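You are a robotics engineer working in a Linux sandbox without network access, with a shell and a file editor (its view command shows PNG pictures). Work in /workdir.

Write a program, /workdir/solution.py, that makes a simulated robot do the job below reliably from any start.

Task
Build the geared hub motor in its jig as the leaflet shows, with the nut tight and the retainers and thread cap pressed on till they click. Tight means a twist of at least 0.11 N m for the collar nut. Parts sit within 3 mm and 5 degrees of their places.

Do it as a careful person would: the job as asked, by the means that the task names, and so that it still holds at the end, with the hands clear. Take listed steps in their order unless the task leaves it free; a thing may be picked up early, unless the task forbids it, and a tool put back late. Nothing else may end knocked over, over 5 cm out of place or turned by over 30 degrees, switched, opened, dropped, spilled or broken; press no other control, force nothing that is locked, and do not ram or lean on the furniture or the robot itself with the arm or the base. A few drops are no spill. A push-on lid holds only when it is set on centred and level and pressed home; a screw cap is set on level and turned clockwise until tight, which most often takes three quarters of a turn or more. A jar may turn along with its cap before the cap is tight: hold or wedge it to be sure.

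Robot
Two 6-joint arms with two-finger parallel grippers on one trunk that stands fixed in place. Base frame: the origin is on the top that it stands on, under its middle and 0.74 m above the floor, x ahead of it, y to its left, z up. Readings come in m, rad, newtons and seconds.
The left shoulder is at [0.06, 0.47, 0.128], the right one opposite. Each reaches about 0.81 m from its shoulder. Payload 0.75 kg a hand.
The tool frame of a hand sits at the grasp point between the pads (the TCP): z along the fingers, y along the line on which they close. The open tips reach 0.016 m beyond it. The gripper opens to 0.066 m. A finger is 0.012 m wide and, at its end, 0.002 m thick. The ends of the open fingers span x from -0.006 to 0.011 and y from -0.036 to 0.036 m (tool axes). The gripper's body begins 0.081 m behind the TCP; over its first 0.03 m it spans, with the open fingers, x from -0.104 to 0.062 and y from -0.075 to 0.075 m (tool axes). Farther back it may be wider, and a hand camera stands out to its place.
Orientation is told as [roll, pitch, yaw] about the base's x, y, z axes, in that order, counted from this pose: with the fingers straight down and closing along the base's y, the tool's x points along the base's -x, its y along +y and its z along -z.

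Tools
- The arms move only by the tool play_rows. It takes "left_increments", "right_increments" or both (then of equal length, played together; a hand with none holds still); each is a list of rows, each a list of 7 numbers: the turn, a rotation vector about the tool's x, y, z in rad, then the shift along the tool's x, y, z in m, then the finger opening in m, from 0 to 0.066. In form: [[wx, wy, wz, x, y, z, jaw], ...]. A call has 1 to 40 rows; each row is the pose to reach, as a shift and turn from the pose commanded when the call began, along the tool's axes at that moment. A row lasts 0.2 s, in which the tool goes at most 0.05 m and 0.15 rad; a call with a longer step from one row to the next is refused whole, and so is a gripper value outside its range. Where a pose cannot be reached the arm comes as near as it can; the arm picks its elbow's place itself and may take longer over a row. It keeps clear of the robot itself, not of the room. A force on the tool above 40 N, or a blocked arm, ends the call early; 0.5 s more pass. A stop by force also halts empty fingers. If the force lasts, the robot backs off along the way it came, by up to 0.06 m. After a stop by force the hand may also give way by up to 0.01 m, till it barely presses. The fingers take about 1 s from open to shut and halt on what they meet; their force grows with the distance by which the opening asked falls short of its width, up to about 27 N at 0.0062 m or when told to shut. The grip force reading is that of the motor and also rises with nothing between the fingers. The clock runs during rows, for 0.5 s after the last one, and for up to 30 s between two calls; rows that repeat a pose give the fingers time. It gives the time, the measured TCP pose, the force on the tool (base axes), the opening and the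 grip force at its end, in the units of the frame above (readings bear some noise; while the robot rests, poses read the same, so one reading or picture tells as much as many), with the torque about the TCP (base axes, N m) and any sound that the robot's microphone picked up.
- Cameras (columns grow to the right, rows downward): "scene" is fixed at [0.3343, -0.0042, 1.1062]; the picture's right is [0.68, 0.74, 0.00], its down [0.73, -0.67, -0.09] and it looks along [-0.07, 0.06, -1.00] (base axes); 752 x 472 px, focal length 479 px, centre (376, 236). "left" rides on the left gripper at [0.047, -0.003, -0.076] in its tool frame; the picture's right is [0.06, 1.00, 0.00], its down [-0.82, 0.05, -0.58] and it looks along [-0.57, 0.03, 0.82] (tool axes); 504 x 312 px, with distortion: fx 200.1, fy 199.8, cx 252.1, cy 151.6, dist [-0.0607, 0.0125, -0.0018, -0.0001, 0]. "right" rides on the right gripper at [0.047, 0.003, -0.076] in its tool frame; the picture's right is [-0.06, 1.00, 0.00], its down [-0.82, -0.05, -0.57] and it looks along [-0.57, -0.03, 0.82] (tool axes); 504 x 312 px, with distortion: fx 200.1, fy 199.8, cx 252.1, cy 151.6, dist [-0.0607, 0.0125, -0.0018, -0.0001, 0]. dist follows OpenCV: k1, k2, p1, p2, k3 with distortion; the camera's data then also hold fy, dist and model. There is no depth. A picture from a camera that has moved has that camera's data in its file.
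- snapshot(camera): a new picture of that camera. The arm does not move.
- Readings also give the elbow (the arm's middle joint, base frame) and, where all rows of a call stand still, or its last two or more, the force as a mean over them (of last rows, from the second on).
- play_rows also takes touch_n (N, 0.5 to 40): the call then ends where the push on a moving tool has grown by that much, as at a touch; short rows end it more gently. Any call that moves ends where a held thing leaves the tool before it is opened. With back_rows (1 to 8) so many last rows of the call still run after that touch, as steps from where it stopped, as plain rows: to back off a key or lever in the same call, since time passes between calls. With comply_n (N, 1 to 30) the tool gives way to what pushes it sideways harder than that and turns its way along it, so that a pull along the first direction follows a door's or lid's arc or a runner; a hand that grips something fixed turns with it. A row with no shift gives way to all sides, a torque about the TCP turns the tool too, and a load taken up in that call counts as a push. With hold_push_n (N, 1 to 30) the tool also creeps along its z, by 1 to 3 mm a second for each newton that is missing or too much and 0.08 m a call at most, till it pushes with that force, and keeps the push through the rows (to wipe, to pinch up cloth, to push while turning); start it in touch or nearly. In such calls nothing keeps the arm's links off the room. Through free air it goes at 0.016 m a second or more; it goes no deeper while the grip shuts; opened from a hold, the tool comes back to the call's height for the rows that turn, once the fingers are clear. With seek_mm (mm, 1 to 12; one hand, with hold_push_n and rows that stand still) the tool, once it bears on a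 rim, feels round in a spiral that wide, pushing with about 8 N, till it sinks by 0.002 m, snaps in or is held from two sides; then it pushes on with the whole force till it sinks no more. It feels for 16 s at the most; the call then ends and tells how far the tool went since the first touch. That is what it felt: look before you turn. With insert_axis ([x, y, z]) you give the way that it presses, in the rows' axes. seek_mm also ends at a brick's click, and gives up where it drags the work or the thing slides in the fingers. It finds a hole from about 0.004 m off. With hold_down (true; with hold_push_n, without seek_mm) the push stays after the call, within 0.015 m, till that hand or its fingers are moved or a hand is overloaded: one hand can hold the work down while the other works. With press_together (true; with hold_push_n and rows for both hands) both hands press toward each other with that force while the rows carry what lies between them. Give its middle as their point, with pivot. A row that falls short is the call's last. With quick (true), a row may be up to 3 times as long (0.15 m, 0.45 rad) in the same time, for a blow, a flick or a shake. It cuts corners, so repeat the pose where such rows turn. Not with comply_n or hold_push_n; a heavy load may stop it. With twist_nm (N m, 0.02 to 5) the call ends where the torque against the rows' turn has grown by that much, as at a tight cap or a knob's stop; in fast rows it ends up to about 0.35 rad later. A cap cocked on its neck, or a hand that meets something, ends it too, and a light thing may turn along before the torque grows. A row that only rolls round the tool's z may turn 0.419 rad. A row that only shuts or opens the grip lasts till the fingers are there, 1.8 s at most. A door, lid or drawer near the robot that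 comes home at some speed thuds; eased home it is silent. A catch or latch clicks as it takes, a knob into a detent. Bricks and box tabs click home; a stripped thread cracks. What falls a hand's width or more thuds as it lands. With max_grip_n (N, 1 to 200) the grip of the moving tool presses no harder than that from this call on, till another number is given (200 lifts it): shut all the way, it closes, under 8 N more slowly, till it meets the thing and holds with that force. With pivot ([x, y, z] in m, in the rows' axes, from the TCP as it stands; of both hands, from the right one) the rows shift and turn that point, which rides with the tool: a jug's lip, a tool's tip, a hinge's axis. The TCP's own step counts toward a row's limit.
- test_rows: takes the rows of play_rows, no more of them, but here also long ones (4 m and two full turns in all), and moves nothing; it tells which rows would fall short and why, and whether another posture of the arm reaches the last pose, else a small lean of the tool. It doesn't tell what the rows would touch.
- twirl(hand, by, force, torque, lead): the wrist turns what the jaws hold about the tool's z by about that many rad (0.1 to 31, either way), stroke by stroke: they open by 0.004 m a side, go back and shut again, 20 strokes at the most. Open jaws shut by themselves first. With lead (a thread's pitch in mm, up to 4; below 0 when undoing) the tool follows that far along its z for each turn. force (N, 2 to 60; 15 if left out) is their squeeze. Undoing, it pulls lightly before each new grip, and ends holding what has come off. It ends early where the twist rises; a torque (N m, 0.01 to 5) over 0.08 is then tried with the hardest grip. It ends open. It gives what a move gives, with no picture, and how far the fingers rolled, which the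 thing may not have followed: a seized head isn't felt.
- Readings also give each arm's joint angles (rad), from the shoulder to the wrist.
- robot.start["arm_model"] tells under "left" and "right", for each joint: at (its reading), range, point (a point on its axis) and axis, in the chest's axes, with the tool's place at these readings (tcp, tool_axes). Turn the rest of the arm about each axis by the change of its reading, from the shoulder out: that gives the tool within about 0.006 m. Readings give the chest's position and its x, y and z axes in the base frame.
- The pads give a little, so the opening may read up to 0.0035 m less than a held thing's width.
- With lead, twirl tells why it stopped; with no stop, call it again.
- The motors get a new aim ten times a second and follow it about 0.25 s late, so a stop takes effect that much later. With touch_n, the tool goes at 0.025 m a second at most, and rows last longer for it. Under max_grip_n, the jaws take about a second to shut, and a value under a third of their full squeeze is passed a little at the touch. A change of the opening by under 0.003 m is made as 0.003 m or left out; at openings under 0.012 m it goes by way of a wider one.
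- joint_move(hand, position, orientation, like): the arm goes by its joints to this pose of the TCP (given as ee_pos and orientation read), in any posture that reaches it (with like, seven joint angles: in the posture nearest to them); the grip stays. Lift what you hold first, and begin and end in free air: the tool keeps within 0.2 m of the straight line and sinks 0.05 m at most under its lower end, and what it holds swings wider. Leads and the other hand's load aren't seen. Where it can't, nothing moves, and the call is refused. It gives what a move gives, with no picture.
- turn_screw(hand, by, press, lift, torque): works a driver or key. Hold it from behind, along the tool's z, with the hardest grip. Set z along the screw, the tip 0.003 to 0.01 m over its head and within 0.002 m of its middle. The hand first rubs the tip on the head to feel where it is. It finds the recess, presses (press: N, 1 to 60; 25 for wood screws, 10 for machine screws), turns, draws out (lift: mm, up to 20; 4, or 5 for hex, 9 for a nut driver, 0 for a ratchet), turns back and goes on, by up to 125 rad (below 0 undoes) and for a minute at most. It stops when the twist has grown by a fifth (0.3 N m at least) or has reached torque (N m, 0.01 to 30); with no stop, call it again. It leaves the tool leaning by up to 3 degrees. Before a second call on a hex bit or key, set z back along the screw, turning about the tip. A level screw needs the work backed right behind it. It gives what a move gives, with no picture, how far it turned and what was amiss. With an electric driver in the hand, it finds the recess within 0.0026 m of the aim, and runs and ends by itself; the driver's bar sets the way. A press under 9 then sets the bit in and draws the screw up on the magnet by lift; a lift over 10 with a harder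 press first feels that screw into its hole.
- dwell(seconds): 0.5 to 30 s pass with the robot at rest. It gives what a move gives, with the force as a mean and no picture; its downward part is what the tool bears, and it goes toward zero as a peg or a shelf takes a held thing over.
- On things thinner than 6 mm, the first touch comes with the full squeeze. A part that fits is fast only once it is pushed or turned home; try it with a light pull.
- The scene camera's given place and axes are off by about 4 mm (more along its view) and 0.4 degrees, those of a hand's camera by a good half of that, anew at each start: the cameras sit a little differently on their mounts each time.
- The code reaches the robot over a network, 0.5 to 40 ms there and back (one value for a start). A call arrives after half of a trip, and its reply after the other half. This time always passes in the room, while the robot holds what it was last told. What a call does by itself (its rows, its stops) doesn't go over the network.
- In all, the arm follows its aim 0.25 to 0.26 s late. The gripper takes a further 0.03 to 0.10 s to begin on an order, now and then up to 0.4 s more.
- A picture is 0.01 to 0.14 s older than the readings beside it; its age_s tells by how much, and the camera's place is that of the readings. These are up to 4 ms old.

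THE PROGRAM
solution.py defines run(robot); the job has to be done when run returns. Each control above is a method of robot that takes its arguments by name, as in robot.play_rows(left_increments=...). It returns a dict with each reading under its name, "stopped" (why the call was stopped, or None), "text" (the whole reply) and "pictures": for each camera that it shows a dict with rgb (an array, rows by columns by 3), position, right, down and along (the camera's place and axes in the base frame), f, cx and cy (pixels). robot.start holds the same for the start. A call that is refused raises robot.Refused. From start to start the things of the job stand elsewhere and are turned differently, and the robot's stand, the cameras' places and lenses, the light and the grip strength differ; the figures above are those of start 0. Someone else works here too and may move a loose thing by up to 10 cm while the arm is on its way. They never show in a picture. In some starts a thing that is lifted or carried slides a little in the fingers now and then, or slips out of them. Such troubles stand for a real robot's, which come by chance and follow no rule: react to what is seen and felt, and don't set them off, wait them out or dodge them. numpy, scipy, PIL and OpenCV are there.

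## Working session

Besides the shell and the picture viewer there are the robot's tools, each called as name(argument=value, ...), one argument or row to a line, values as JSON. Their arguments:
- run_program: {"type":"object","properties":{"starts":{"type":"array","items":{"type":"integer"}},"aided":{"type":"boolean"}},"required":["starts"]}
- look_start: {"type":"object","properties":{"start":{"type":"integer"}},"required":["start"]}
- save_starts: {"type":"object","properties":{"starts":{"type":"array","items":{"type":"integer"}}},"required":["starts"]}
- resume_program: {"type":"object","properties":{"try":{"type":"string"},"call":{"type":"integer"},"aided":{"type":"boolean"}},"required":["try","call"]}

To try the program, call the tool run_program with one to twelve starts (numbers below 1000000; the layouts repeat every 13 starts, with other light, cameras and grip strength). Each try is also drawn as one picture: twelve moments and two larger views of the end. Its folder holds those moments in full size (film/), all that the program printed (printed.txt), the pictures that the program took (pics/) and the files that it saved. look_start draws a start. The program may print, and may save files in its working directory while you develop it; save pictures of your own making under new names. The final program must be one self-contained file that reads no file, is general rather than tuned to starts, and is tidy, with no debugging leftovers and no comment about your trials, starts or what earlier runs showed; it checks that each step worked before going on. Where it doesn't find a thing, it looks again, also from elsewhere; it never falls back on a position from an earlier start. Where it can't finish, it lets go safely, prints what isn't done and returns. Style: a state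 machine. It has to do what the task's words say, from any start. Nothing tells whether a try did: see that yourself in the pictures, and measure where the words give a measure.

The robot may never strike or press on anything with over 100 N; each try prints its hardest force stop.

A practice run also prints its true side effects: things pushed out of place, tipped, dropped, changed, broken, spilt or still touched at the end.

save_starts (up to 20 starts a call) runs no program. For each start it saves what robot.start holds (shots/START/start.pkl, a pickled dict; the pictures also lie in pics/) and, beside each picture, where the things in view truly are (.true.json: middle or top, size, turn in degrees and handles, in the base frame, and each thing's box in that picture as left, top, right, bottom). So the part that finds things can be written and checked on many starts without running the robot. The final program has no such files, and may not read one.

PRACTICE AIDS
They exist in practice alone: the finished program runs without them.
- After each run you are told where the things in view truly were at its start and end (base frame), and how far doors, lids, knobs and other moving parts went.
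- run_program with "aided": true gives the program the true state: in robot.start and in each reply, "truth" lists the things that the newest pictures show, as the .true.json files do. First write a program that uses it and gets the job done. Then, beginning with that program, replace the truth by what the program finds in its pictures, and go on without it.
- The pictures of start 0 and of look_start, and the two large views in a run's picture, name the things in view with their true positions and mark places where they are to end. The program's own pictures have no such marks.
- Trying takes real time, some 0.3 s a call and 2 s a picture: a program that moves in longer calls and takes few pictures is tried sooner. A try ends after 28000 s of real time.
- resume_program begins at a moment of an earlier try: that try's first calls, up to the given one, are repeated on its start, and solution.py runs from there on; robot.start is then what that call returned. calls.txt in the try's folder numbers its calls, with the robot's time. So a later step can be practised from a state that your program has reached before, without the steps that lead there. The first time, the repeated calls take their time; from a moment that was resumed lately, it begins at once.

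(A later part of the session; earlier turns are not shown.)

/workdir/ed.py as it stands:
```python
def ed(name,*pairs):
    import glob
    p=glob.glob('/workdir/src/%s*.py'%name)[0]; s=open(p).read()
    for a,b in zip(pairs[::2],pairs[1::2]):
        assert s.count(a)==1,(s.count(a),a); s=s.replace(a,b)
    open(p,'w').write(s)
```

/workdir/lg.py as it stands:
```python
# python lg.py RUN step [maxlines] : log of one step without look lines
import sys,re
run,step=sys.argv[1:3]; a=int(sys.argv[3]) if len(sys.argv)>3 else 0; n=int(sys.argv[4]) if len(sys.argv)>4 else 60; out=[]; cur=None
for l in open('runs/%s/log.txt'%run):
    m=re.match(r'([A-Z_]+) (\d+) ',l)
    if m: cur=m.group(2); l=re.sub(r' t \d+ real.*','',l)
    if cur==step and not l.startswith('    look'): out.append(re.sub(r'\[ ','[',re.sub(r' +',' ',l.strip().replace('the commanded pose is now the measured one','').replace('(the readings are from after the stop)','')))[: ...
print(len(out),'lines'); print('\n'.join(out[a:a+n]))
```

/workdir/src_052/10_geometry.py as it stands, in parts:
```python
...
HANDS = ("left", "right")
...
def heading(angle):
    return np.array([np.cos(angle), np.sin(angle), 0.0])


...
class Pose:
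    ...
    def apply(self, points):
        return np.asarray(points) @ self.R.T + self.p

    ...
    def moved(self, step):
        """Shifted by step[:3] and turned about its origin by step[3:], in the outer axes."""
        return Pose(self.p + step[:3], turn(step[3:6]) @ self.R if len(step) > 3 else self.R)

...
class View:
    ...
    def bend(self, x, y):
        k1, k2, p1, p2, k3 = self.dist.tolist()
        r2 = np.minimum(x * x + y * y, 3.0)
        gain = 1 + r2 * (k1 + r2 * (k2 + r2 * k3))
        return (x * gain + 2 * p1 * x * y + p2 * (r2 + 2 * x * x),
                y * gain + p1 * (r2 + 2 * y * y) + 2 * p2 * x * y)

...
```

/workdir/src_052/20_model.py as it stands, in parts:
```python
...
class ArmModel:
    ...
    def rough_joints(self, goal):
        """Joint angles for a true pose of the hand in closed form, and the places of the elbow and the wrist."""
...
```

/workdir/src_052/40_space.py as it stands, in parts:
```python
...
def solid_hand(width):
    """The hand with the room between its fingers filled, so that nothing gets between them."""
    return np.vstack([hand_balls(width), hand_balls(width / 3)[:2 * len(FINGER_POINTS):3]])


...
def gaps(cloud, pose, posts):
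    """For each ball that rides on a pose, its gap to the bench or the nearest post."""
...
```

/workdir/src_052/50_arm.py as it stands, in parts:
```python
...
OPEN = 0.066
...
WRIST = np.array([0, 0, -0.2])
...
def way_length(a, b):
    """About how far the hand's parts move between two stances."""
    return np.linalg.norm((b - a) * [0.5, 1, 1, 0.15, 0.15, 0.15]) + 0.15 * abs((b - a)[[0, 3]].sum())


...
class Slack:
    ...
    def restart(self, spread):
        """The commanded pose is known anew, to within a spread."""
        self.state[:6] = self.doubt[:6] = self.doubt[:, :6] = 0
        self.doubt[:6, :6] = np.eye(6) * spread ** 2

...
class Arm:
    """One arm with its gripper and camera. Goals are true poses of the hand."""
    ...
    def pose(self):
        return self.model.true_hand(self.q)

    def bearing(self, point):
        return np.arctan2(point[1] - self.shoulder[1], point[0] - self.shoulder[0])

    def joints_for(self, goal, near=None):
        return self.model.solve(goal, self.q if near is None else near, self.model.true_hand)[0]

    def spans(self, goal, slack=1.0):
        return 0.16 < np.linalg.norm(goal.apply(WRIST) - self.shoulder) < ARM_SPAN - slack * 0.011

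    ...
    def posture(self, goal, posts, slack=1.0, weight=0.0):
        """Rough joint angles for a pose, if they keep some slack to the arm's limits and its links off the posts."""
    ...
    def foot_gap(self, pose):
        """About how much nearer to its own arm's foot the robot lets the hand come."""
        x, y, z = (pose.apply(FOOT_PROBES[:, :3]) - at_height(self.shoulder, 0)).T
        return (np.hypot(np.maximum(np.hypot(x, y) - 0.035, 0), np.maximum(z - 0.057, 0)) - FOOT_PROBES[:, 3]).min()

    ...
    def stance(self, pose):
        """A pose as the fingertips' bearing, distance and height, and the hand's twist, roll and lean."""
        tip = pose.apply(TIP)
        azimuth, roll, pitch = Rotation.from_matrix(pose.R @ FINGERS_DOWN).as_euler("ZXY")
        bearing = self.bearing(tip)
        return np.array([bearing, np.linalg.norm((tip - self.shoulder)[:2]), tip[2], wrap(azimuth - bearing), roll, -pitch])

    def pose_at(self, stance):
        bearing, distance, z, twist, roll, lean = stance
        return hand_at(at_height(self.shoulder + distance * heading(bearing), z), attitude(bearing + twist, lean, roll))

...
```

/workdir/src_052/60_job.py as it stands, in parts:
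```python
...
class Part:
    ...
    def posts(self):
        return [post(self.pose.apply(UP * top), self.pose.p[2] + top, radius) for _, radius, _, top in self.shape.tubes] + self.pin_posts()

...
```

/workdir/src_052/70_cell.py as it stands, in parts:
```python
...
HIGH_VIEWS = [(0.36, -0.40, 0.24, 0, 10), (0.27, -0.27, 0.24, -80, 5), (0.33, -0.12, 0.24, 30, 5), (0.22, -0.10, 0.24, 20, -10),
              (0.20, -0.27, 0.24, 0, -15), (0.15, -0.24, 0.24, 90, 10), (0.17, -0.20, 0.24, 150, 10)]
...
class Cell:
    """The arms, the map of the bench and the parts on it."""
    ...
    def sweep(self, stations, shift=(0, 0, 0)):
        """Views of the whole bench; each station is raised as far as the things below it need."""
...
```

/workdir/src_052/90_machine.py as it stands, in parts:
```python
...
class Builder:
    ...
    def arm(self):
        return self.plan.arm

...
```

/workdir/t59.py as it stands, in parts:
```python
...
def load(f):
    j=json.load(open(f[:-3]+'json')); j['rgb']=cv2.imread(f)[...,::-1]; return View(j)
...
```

run_program(
  starts=[43,44,45,46,47,48,49,50,51,52],
  aided=true,
)

```text
start 43: the program ran to its end; ended at 1684 s after 988 calls; force stops 0; side effects: none; picture: runs/052_start43/film.png
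truly, at the start (base frame, m): drive cover middle [0.329, -0.217, 0.009], turned 87.0 degrees; sealed bearing middle [0.236, -0.151, 0.005], turned 96.0 degrees; long axle middle [0.115, -0.285, 0.101], turned 90.0 degrees; planet carrier middle [0.343, -0.372, 0.019], turned 64.0 degrees; planet gear middle [0.22, -0.225, 0.006], turned 122.0 degrees; planet gear middle [0.228, -0.288, 0.006], turned 83.0 degrees; planet gear middle [0.169, -0.387, 0.006], turned 82.0 degrees; rotor bell middle [0.115, -0.2, 0.034], turned 90.0 degrees; small stator middle [0.352, 0.104, 0.019], turned 89.0 degrees; hub shell middle [0.062, 0.16, 0.046], turned 95.0 degrees; top cover middle [0.351, 0.282, 0.008], turned 102.0 degrees; sealed bearing middle [0.269, 0.111, 0.005], turned 87.0 degrees; dust seal middle [0.105, 0.3, 0.005], turned 91.0 degrees; brass spacer middle [0.204, 0.165, 0.007], turned 83.0 degrees; thick washer middle [0.25, 0.375, 0.016], turned 90.0 degrees; gear retainer middle [0.332, -0.094, 0.005], turned 76.0 degrees
truly, at the end (base frame, m): hub shell middle [0.219, -0.01, 0.091], turned 101.0 degrees; top cover middle [0.22, -0.01, 0.141], turned 57.0 degrees; dust seal middle [0.22, -0.01, 0.154], turned 74.0 degrees; thick washer middle [0.22, -0.01, 0.174], turned 28.0 degrees; collar nut middle [0.22, -0.01, 0.183], turned 28.0 degrees; thread cap middle [0.22, -0.01, 0.197], turned -62.0 degrees
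The hub motor is built.
calls 988 real 3238 cpu 168 mem 376

start 44: the program ran to its end; ended at 1747 s after 997 calls; force stops 0; side effects: none; picture: runs/052_start44/film.png
truly, at the start (base frame, m): drive cover middle [0.311, -0.124, 0.009], turned 79.0 degrees; sealed bearing middle [0.159, -0.073, 0.005], turned 90.0 degrees; long axle middle [0.065, -0.235, 0.101], turned 90.0 degrees; planet carrier middle [0.342, -0.267, 0.019], turned 90.0 degrees; planet gear middle [0.183, -0.152, 0.006], turned 57.0 degrees; planet gear middle [0.18, -0.221, 0.006], turned 120.0 degrees; planet gear middle [0.229, -0.299, 0.006], turned 70.0 degrees; rotor bell middle [0.065, -0.15, 0.034], turned 90.0 degrees; small stator middle [0.317, 0.181, 0.019], turned 103.0 degrees; hub shell middle [0.047, 0.225, 0.046], turned 108.0 degrees; top cover middle [0.296, 0.323, 0.008], turned 83.0 degrees; sealed bearing middle [0.187, 0.223, 0.005], turned 108.0 degrees; dust seal middle [0.171, 0.368, 0.005], turned 86.0 degrees; brass spacer middle [0.179, 0.281, 0.007], turned 95.0 degrees; thick washer middle [0.2, 0.425, 0.016], turned 90.0 degrees; gear retainer middle [0.219, -0.1, 0.005], turned 93.0 degrees
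truly, at the end (base frame, m): hub shell middle [0.171, 0.04, 0.091], turned 84.0 degrees; top cover middle [0.17, 0.04, 0.141], turned 39.0 degrees; dust seal middle [0.17, 0.04, 0.154], turned 53.0 degrees; thick washer middle [0.17, 0.04, 0.175], turned 13.0 degrees; collar nut middle [0.17, 0.04, 0.183], turned 163.0 degrees; thread cap middle [0.17, 0.04, 0.197], turned 49.0 degrees
The hub motor is built.
calls 997 real 3492 cpu 180 mem 380 18reacx6

start 45: the program ran to its end; ended at 1669 s after 1003 calls; force stops 0; side effects: none; picture: runs/052_start45/film.png
truly, at the start (base frame, m): drive cover middle [0.288, -0.176, 0.009], turned 98.0 degrees; sealed bearing middle [0.155, -0.162, 0.005], turned 82.0 degrees; long axle middle [0.065, -0.285, 0.101], turned 90.0 degrees; planet carrier middle [0.301, -0.304, 0.019], turned 87.0 degrees; planet gear middle [0.18, -0.222, 0.006], turned 87.0 degrees; planet gear middle [0.215, -0.283, 0.006], turned 80.0 degrees; planet gear middle [0.249, -0.391, 0.006], turned 109.0 degrees; rotor bell middle [0.065, -0.2, 0.034], turned 90.0 degrees; small stator middle [0.322, 0.105, 0.019], turned 84.0 degrees; hub shell middle [0.006, 0.179, 0.046], turned 71.0 degrees; top cover middle [0.279, 0.258, 0.008], turned 93.0 degrees; sealed bearing middle [0.19, 0.134, 0.005], turned 63.0 degrees; dust seal middle [0.181, 0.232, 0.005], turned 108.0 degrees; brass spacer middle [0.041, 0.308, 0.007], turned 81.0 degrees; thick washer middle [0.2, 0.375, 0.016], turned 90.0 degrees; gear retainer middle [0.305, -0.056, 0.005], turned 86.0 degrees
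truly, at the end (base frame, m): drive cover middle [0.17, -0.01, 0.049], turned 128.0 degrees; hub shell middle [0.17, -0.009, 0.091], turned 93.0 degrees; top cover middle [0.17, -0.01, 0.141], turned 63.0 degrees; dust seal middle [0.17, -0.01, 0.154], turned 76.0 degrees; brass spacer middle [0.17, -0.01, 0.165], turned 79.0 degrees; thick washer middle [0.17, -0.01, 0.174], turned 29.0 degrees; collar nut middle [0.17, -0.01, 0.183], turned 56.0 degrees; thread cap middle [0.17, -0.01, 0.197], turned 36.0 degrees
The hub motor is built.
calls 1003 real 3226 cpu 171 mem 379

start 46: the program ran to its end; ended at 1746 s after 1010 calls; force stops 0; side effects: none; picture: runs/052_start46/film.png
truly, at the start (base frame, m): drive cover middle [0.291, -0.172, 0.009], turned 78.0 degrees; sealed bearing middle [0.142, -0.071, 0.005], turned 87.0 degrees; long axle middle [0.065, -0.235, 0.101], turned 90.0 degrees; planet carrier middle [0.306, -0.302, 0.019], turned 90.0 degrees; planet gear middle [0.172, -0.134, 0.006], turned 104.0 degrees; planet gear middle [0.172, -0.21, 0.006], turned 113.0 degrees; planet gear middle [0.166, -0.296, 0.006], turned 130.0 degrees; rotor bell middle [0.065, -0.15, 0.034], turned 90.0 degrees; small stator middle [0.33, 0.154, 0.019], turned 89.0 degrees; hub shell middle [0.016, 0.147, 0.046], turned 76.0 degrees; top cover middle [0.32, 0.304, 0.008], turned 91.0 degrees; sealed bearing middle [0.176, 0.157, 0.005], turned 98.0 degrees; dust seal middle [0.178, 0.266, 0.005], turned 57.0 degrees; brass spacer middle [-0.005, 0.325, 0.007], turned 118.0 degrees; thick washer middle [0.2, 0.425, 0.016], turned 90.0 degrees; gear retainer middle [0.329, -0.071, 0.005], turned 123.0 degrees
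truly, at the end (base frame, m): hub shell middle [0.17, 0.04, 0.091], turned 80.0 degrees; top cover middle [0.17, 0.039, 0.141], turned 45.0 degrees; dust seal middle [0.17, 0.04, 0.154], turned 25.0 degrees; brass spacer middle [0.17, 0.04, 0.166], turned 132.0 degrees; thick washer middle [0.17, 0.04, 0.175], turned 14.0 degrees; collar nut middle [0.17, 0.04, 0.183], turned 30.0 degrees; thread cap middle [0.17, 0.04, 0.197], turned -7.0 degrees
The hub motor is built.
calls 1010 real 3480 cpu 179 mem 374

start 47: the program ran to its end; ended at 1695 s after 1001 calls; force stops 0; side effects: none; picture: runs/052_start47/film.png
truly, at the start (base frame, m): drive cover middle [0.302, -0.142, 0.009], turned 74.0 degrees; sealed bearing middle [0.176, -0.073, 0.005], turned 85.0 degrees; long axle middle [0.065, -0.235, 0.101], turned 90.0 degrees; planet carrier middle [0.281, -0.313, 0.019], turned 76.0 degrees; planet gear middle [0.156, -0.31, 0.006], turned 86.0 degrees; rotor bell middle [0.065, -0.15, 0.034], turned 90.0 degrees; small stator middle [0.296, 0.191, 0.019], turned 98.0 degrees; hub shell middle [-0.007, 0.168, 0.046], turned 90.0 degrees; top cover middle [0.304, 0.332, 0.008], turned 87.0 degrees; sealed bearing middle [0.158, 0.227, 0.005], turned 122.0 degrees; dust seal middle [0.173, 0.303, 0.005], turned 117.0 degrees; brass spacer middle [0.059, 0.305, 0.007], turned 59.0 degrees; thick washer middle [0.2, 0.425, 0.016], turned 90.0 degrees; gear retainer middle [0.335, -0.019, 0.005], turned 50.0 degrees; gear retainer middle [0.29, 0.017, 0.005], turned 64.0 degrees; gear retainer middle [0.354, 0.065, 0.005], turned 55.0 degrees
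truly, at the end (base frame, m): hub shell middle [0.17, 0.04, 0.091], turned 85.0 degrees; top cover middle [0.17, 0.041, 0.141], turned 41.0 degrees; dust seal middle [0.17, 0.04, 0.154], turned 84.0 degrees; thick washer middle [0.17, 0.04, 0.174], turned 12.0 degrees; collar nut middle [0.17, 0.04, 0.183], turned 87.0 degrees; thread cap middle [0.17, 0.04, 0.197], turned 0.0 degrees
The hub motor is built.
calls 1001 real 3362 cpu 180 mem 382 3reac 3sear 6inse

start 48: the program ran to its end; ended at 3 s after 2 calls; force stops 0; side effects: none; picture: runs/052_start48/film.png
truly, at the start (base frame, m): drive cover middle [0.294, -0.217, 0.009], turned 94.0 degrees; sealed bearing middle [0.186, -0.222, 0.005], turned 97.0 degrees; long axle middle [0.065, -0.335, 0.101], turned 90.0 degrees; planet carrier middle [0.28, -0.354, 0.019], turned 99.0 degrees; planet gear middle [0.179, -0.289, 0.006], turned 96.0 degrees; planet gear middle [0.157, -0.346, 0.006], turned 79.0 degrees; planet gear middle [0.265, -0.453, 0.006], turned 57.0 degrees; rotor bell middle [0.065, -0.25, 0.034], turned 90.0 degrees; small stator middle [0.284, 0.085, 0.019], turned 86.0 degrees; hub shell middle [0.033, 0.14, 0.046], turned 89.0 degrees; top cover middle [0.304, 0.206, 0.008], turned 92.0 degrees; sealed bearing middle [0.169, 0.126, 0.005], turned 114.0 degrees; dust seal middle [0.163, 0.213, 0.005], turned 122.0 degrees; brass spacer middle [0.071, 0.27, 0.007], turned 105.0 degrees; thick washer middle [0.2, 0.325, 0.016], turned 90.0 degrees; gear retainer middle [0.304, -0.12, 0.005], turned 127.0 degrees
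truly, at the end (base frame, m): drive cover middle [0.294, -0.217, 0.009], turned 94.0 degrees; sealed bearing middle [0.186, -0.222, 0.005], turned 97.0 degrees; long axle middle [0.065, -0.335, 0.101], turned 90.0 degrees; planet carrier middle [0.28, -0.354, 0.019], turned 99.0 degrees; planet gear middle [0.179, -0.289, 0.006], turned 96.0 degrees; planet gear middle [0.157, -0.346, 0.006], turned 79.0 degrees; planet gear middle [0.265, -0.453, 0.006], turned 57.0 degrees; rotor bell middle [0.065, -0.25, 0.034], turned 90.0 degrees; small stator middle [0.284, 0.085, 0.019], turned 86.0 degrees; hub shell middle [0.033, 0.14, 0.046], turned 89.0 degrees; top cover middle [0.304, 0.206, 0.008], turned 92.0 degrees; sealed bearing middle [0.169, 0.126, 0.005], turned 114.0 degrees; dust seal middle [0.163, 0.213, 0.005], turned 122.0 degrees; brass spacer middle [0.071, 0.27, 0.007], turned 105.0 degrees; thick washer middle [0.2, 0.325, 0.016], turned 90.0 degrees; gear retainer middle [0.304, -0.12, 0.005], turned 127.0 degrees
While clearing the hands away, no free way for the left arm.
Stopped: no free way for the left arm. Not fitted: drive cover, bearing, axle, carrier, gear, gear, gear, retainer, retainer, retainer, bell, stator, shell, top cover, bearing, seal, spacer, washer, nut, cap.
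calls 2 real 3 cpu 1 mem 90 0surv:NOWAYx3

start 49: the program ran to its end; ended at 1822 s after 1121 calls; force stops 0; side effects: none; picture: runs/052_start49/film.png
truly, at the start (base frame, m): drive cover middle [0.282, -0.17, 0.009], turned 96.0 degrees; sealed bearing middle [0.182, -0.129, 0.005], turned 70.0 degrees; long axle middle [0.065, -0.285, 0.101], turned 90.0 degrees; planet carrier middle [0.276, -0.32, 0.019], turned 74.0 degrees; planet gear middle [0.159, -0.194, 0.006], turned 92.0 degrees; planet gear middle [0.128, -0.34, 0.006], turned 113.0 degrees; planet gear middle [0.184, -0.417, 0.006], turned 71.0 degrees; rotor bell middle [0.065, -0.2, 0.034], turned 90.0 degrees; small stator middle [0.322, 0.11, 0.019], turned 75.0 degrees; hub shell middle [0.101, 0.179, 0.046], turned 93.0 degrees; top cover middle [0.31, 0.277, 0.008], turned 82.0 degrees; sealed bearing middle [0.232, 0.108, 0.005], turned 61.0 degrees; dust seal middle [0.098, 0.322, 0.005], turned 97.0 degrees; brass spacer middle [0.216, 0.249, 0.007], turned 85.0 degrees; thick washer middle [0.2, 0.375, 0.016], turned 90.0 degrees; gear retainer middle [0.341, -0.041, 0.005], turned 79.0 degrees
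truly, at the end (base frame, m): drive cover middle [0.17, -0.01, 0.049], turned 127.0 degrees; hub shell middle [0.17, -0.01, 0.091], turned 97.0 degrees; top cover middle [0.17, -0.01, 0.141], turned 34.0 degrees; dust seal middle [0.17, -0.01, 0.154], turned -177.0 degrees; brass spacer middle [0.17, -0.011, 0.166], turned 51.0 degrees; thick washer middle [0.17, -0.01, 0.175], turned -2.0 degrees; collar nut middle [0.17, -0.01, 0.183], turned -124.0 degrees; thread cap middle [0.17, -0.01, 0.197], turned 51.0 degrees
The hub motor is built.
calls 1121 real 3350 cpu 189 mem 399 9insex6 9set_ 12carr:l_has_left_the_fingers 12reco 12sear 17carr:SLIP 17reco 17sear

start 50: the program ran to its end; ended at 1750 s after 1037 calls; force stops 0; side effects: none; picture: runs/052_start50/film.png
truly, at the start (base frame, m): drive cover middle [0.304, -0.229, 0.009], turned 88.0 degrees; sealed bearing middle [0.263, -0.128, 0.005], turned 97.0 degrees; long axle middle [0.065, -0.285, 0.101], turned 90.0 degrees; planet carrier middle [0.324, -0.366, 0.019], turned 93.0 degrees; planet gear middle [0.153, -0.211, 0.006], turned 107.0 degrees; planet gear middle [0.195, -0.306, 0.006], turned 83.0 degrees; planet gear middle [0.208, -0.383, 0.006], turned 99.0 degrees; rotor bell middle [0.065, -0.2, 0.034], turned 90.0 degrees; small stator middle [0.321, 0.133, 0.019], turned 110.0 degrees; hub shell middle [0.017, 0.135, 0.046], turned 83.0 degrees; top cover middle [0.322, 0.29, 0.008], turned 90.0 degrees; dust seal middle [0.142, 0.325, 0.005], turned 65.0 degrees; brass spacer middle [0.05, 0.315, 0.007], turned 96.0 degrees; thick washer middle [0.2, 0.375, 0.016], turned 90.0 degrees; gear retainer middle [0.181, -0.122, 0.005], turned 86.0 degrees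; gear retainer middle [0.322, -0.051, 0.005], turned 69.0 degrees
truly, at the end (base frame, m): hub shell middle [0.17, -0.011, 0.091], turned 110.0 degrees; top cover middle [0.17, -0.01, 0.141], turned 46.0 degrees; dust seal middle [0.17, -0.01, 0.154], turned 34.0 degrees; thick washer middle [0.17, -0.01, 0.174], turned 29.0 degrees; collar nut middle [0.17, -0.01, 0.183], turned 88.0 degrees; thread cap middle [0.17, -0.01, 0.197], turned 39.0 degrees
The hub motor is built.
calls 1037 real 3350 cpu 178 mem 392 1reac 1sear

start 51: the program ran to its end; ended at 1692 s after 994 calls; force stops 0; side effects: none; picture: runs/052_start51/film.png
truly, at the start (base frame, m): drive cover middle [0.278, -0.113, 0.009], turned 88.0 degrees; sealed bearing middle [0.15, -0.07, 0.005], turned 82.0 degrees; long axle middle [0.065, -0.235, 0.101], turned 90.0 degrees; planet carrier middle [0.306, -0.262, 0.019], turned 68.0 degrees; planet gear middle [0.171, -0.147, 0.006], turned 72.0 degrees; planet gear middle [0.184, -0.208, 0.006], turned 79.0 degrees; planet gear middle [0.186, -0.336, 0.006], turned 118.0 degrees; rotor bell middle [0.065, -0.15, 0.034], turned 90.0 degrees; small stator middle [0.335, 0.201, 0.019], turned 99.0 degrees; hub shell middle [0.023, 0.149, 0.046], turned 66.0 degrees; top cover middle [0.286, 0.32, 0.008], turned 91.0 degrees; sealed bearing middle [0.207, 0.186, 0.005], turned 66.0 degrees; dust seal middle [0.152, 0.375, 0.005], turned 90.0 degrees; brass spacer middle [0.087, 0.331, 0.007], turned 54.0 degrees; thick washer middle [0.2, 0.425, 0.016], turned 90.0 degrees; gear retainer middle [0.195, -0.084, 0.005], turned 78.0 degrees
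truly, at the end (base frame, m): drive cover middle [0.17, 0.041, 0.049], turned 103.0 degrees; hub shell middle [0.169, 0.04, 0.091], turned 58.0 degrees; top cover middle [0.17, 0.04, 0.141], turned 45.0 degrees; dust seal middle [0.17, 0.04, 0.154], turned 106.0 degrees; brass spacer middle [0.17, 0.04, 0.165], turned 39.0 degrees; thick washer middle [0.17, 0.04, 0.174], turned 15.0 degrees; collar nut middle [0.17, 0.04, 0.183], turned 91.0 degrees; thread cap middle [0.17, 0.04, 0.197], turned 1.0 degrees
The hub motor is built.
calls 994 real 3344 cpu 176 mem 377

start 52: the program ran to its end; ended at 1651 s after 979 calls; force stops 0; side effects: none; picture: runs/052_start52/film.png
truly, at the start (base frame, m): drive cover middle [0.31, -0.119, 0.009], turned 90.0 degrees; sealed bearing middle [0.157, -0.111, 0.005], turned 121.0 degrees; long axle middle [0.065, -0.235, 0.101], turned 90.0 degrees; planet carrier middle [0.295, -0.278, 0.019], turned 61.0 degrees; planet gear middle [0.158, -0.186, 0.006], turned 77.0 degrees; planet gear middle [0.198, -0.254, 0.006], turned 71.0 degrees; planet gear middle [0.1, -0.345, 0.006], turned 58.0 degrees; rotor bell middle [0.065, -0.15, 0.034], turned 90.0 degrees; small stator middle [0.3, 0.19, 0.019], turned 85.0 degrees; hub shell middle [0.013, 0.153, 0.046], turned 70.0 degrees; top cover middle [0.309, 0.307, 0.008], turned 93.0 degrees; sealed bearing middle [0.178, 0.17, 0.005], turned 122.0 degrees; dust seal middle [0.206, 0.344, 0.005], turned 107.0 degrees; brass spacer middle [0.209, 0.233, 0.007], turned 60.0 degrees; thick washer middle [0.2, 0.425, 0.016], turned 90.0 degrees; gear retainer middle [0.272, 0.124, 0.005], turned 80.0 degrees
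truly, at the end (base frame, m): drive cover middle [0.17, 0.04, 0.049], turned 105.0 degrees; hub shell middle [0.17, 0.04, 0.091], turned 80.0 degrees; top cover middle [0.17, 0.041, 0.141], turned 47.0 degrees; dust seal middle [0.17, 0.04, 0.154], turned 53.0 degrees; brass spacer middle [0.17, 0.041, 0.166], turned 21.0 degrees; thick washer middle [0.17, 0.041, 0.175], turned -71.0 degrees; collar nut middle [0.17, 0.04, 0.183], turned 35.0 degrees; thread cap middle [0.17, 0.04, 0.197], turned 36.0 degrees
The hub motor is built.
calls 979 real 3296 cpu 178 mem 372 18reac 18sear
```

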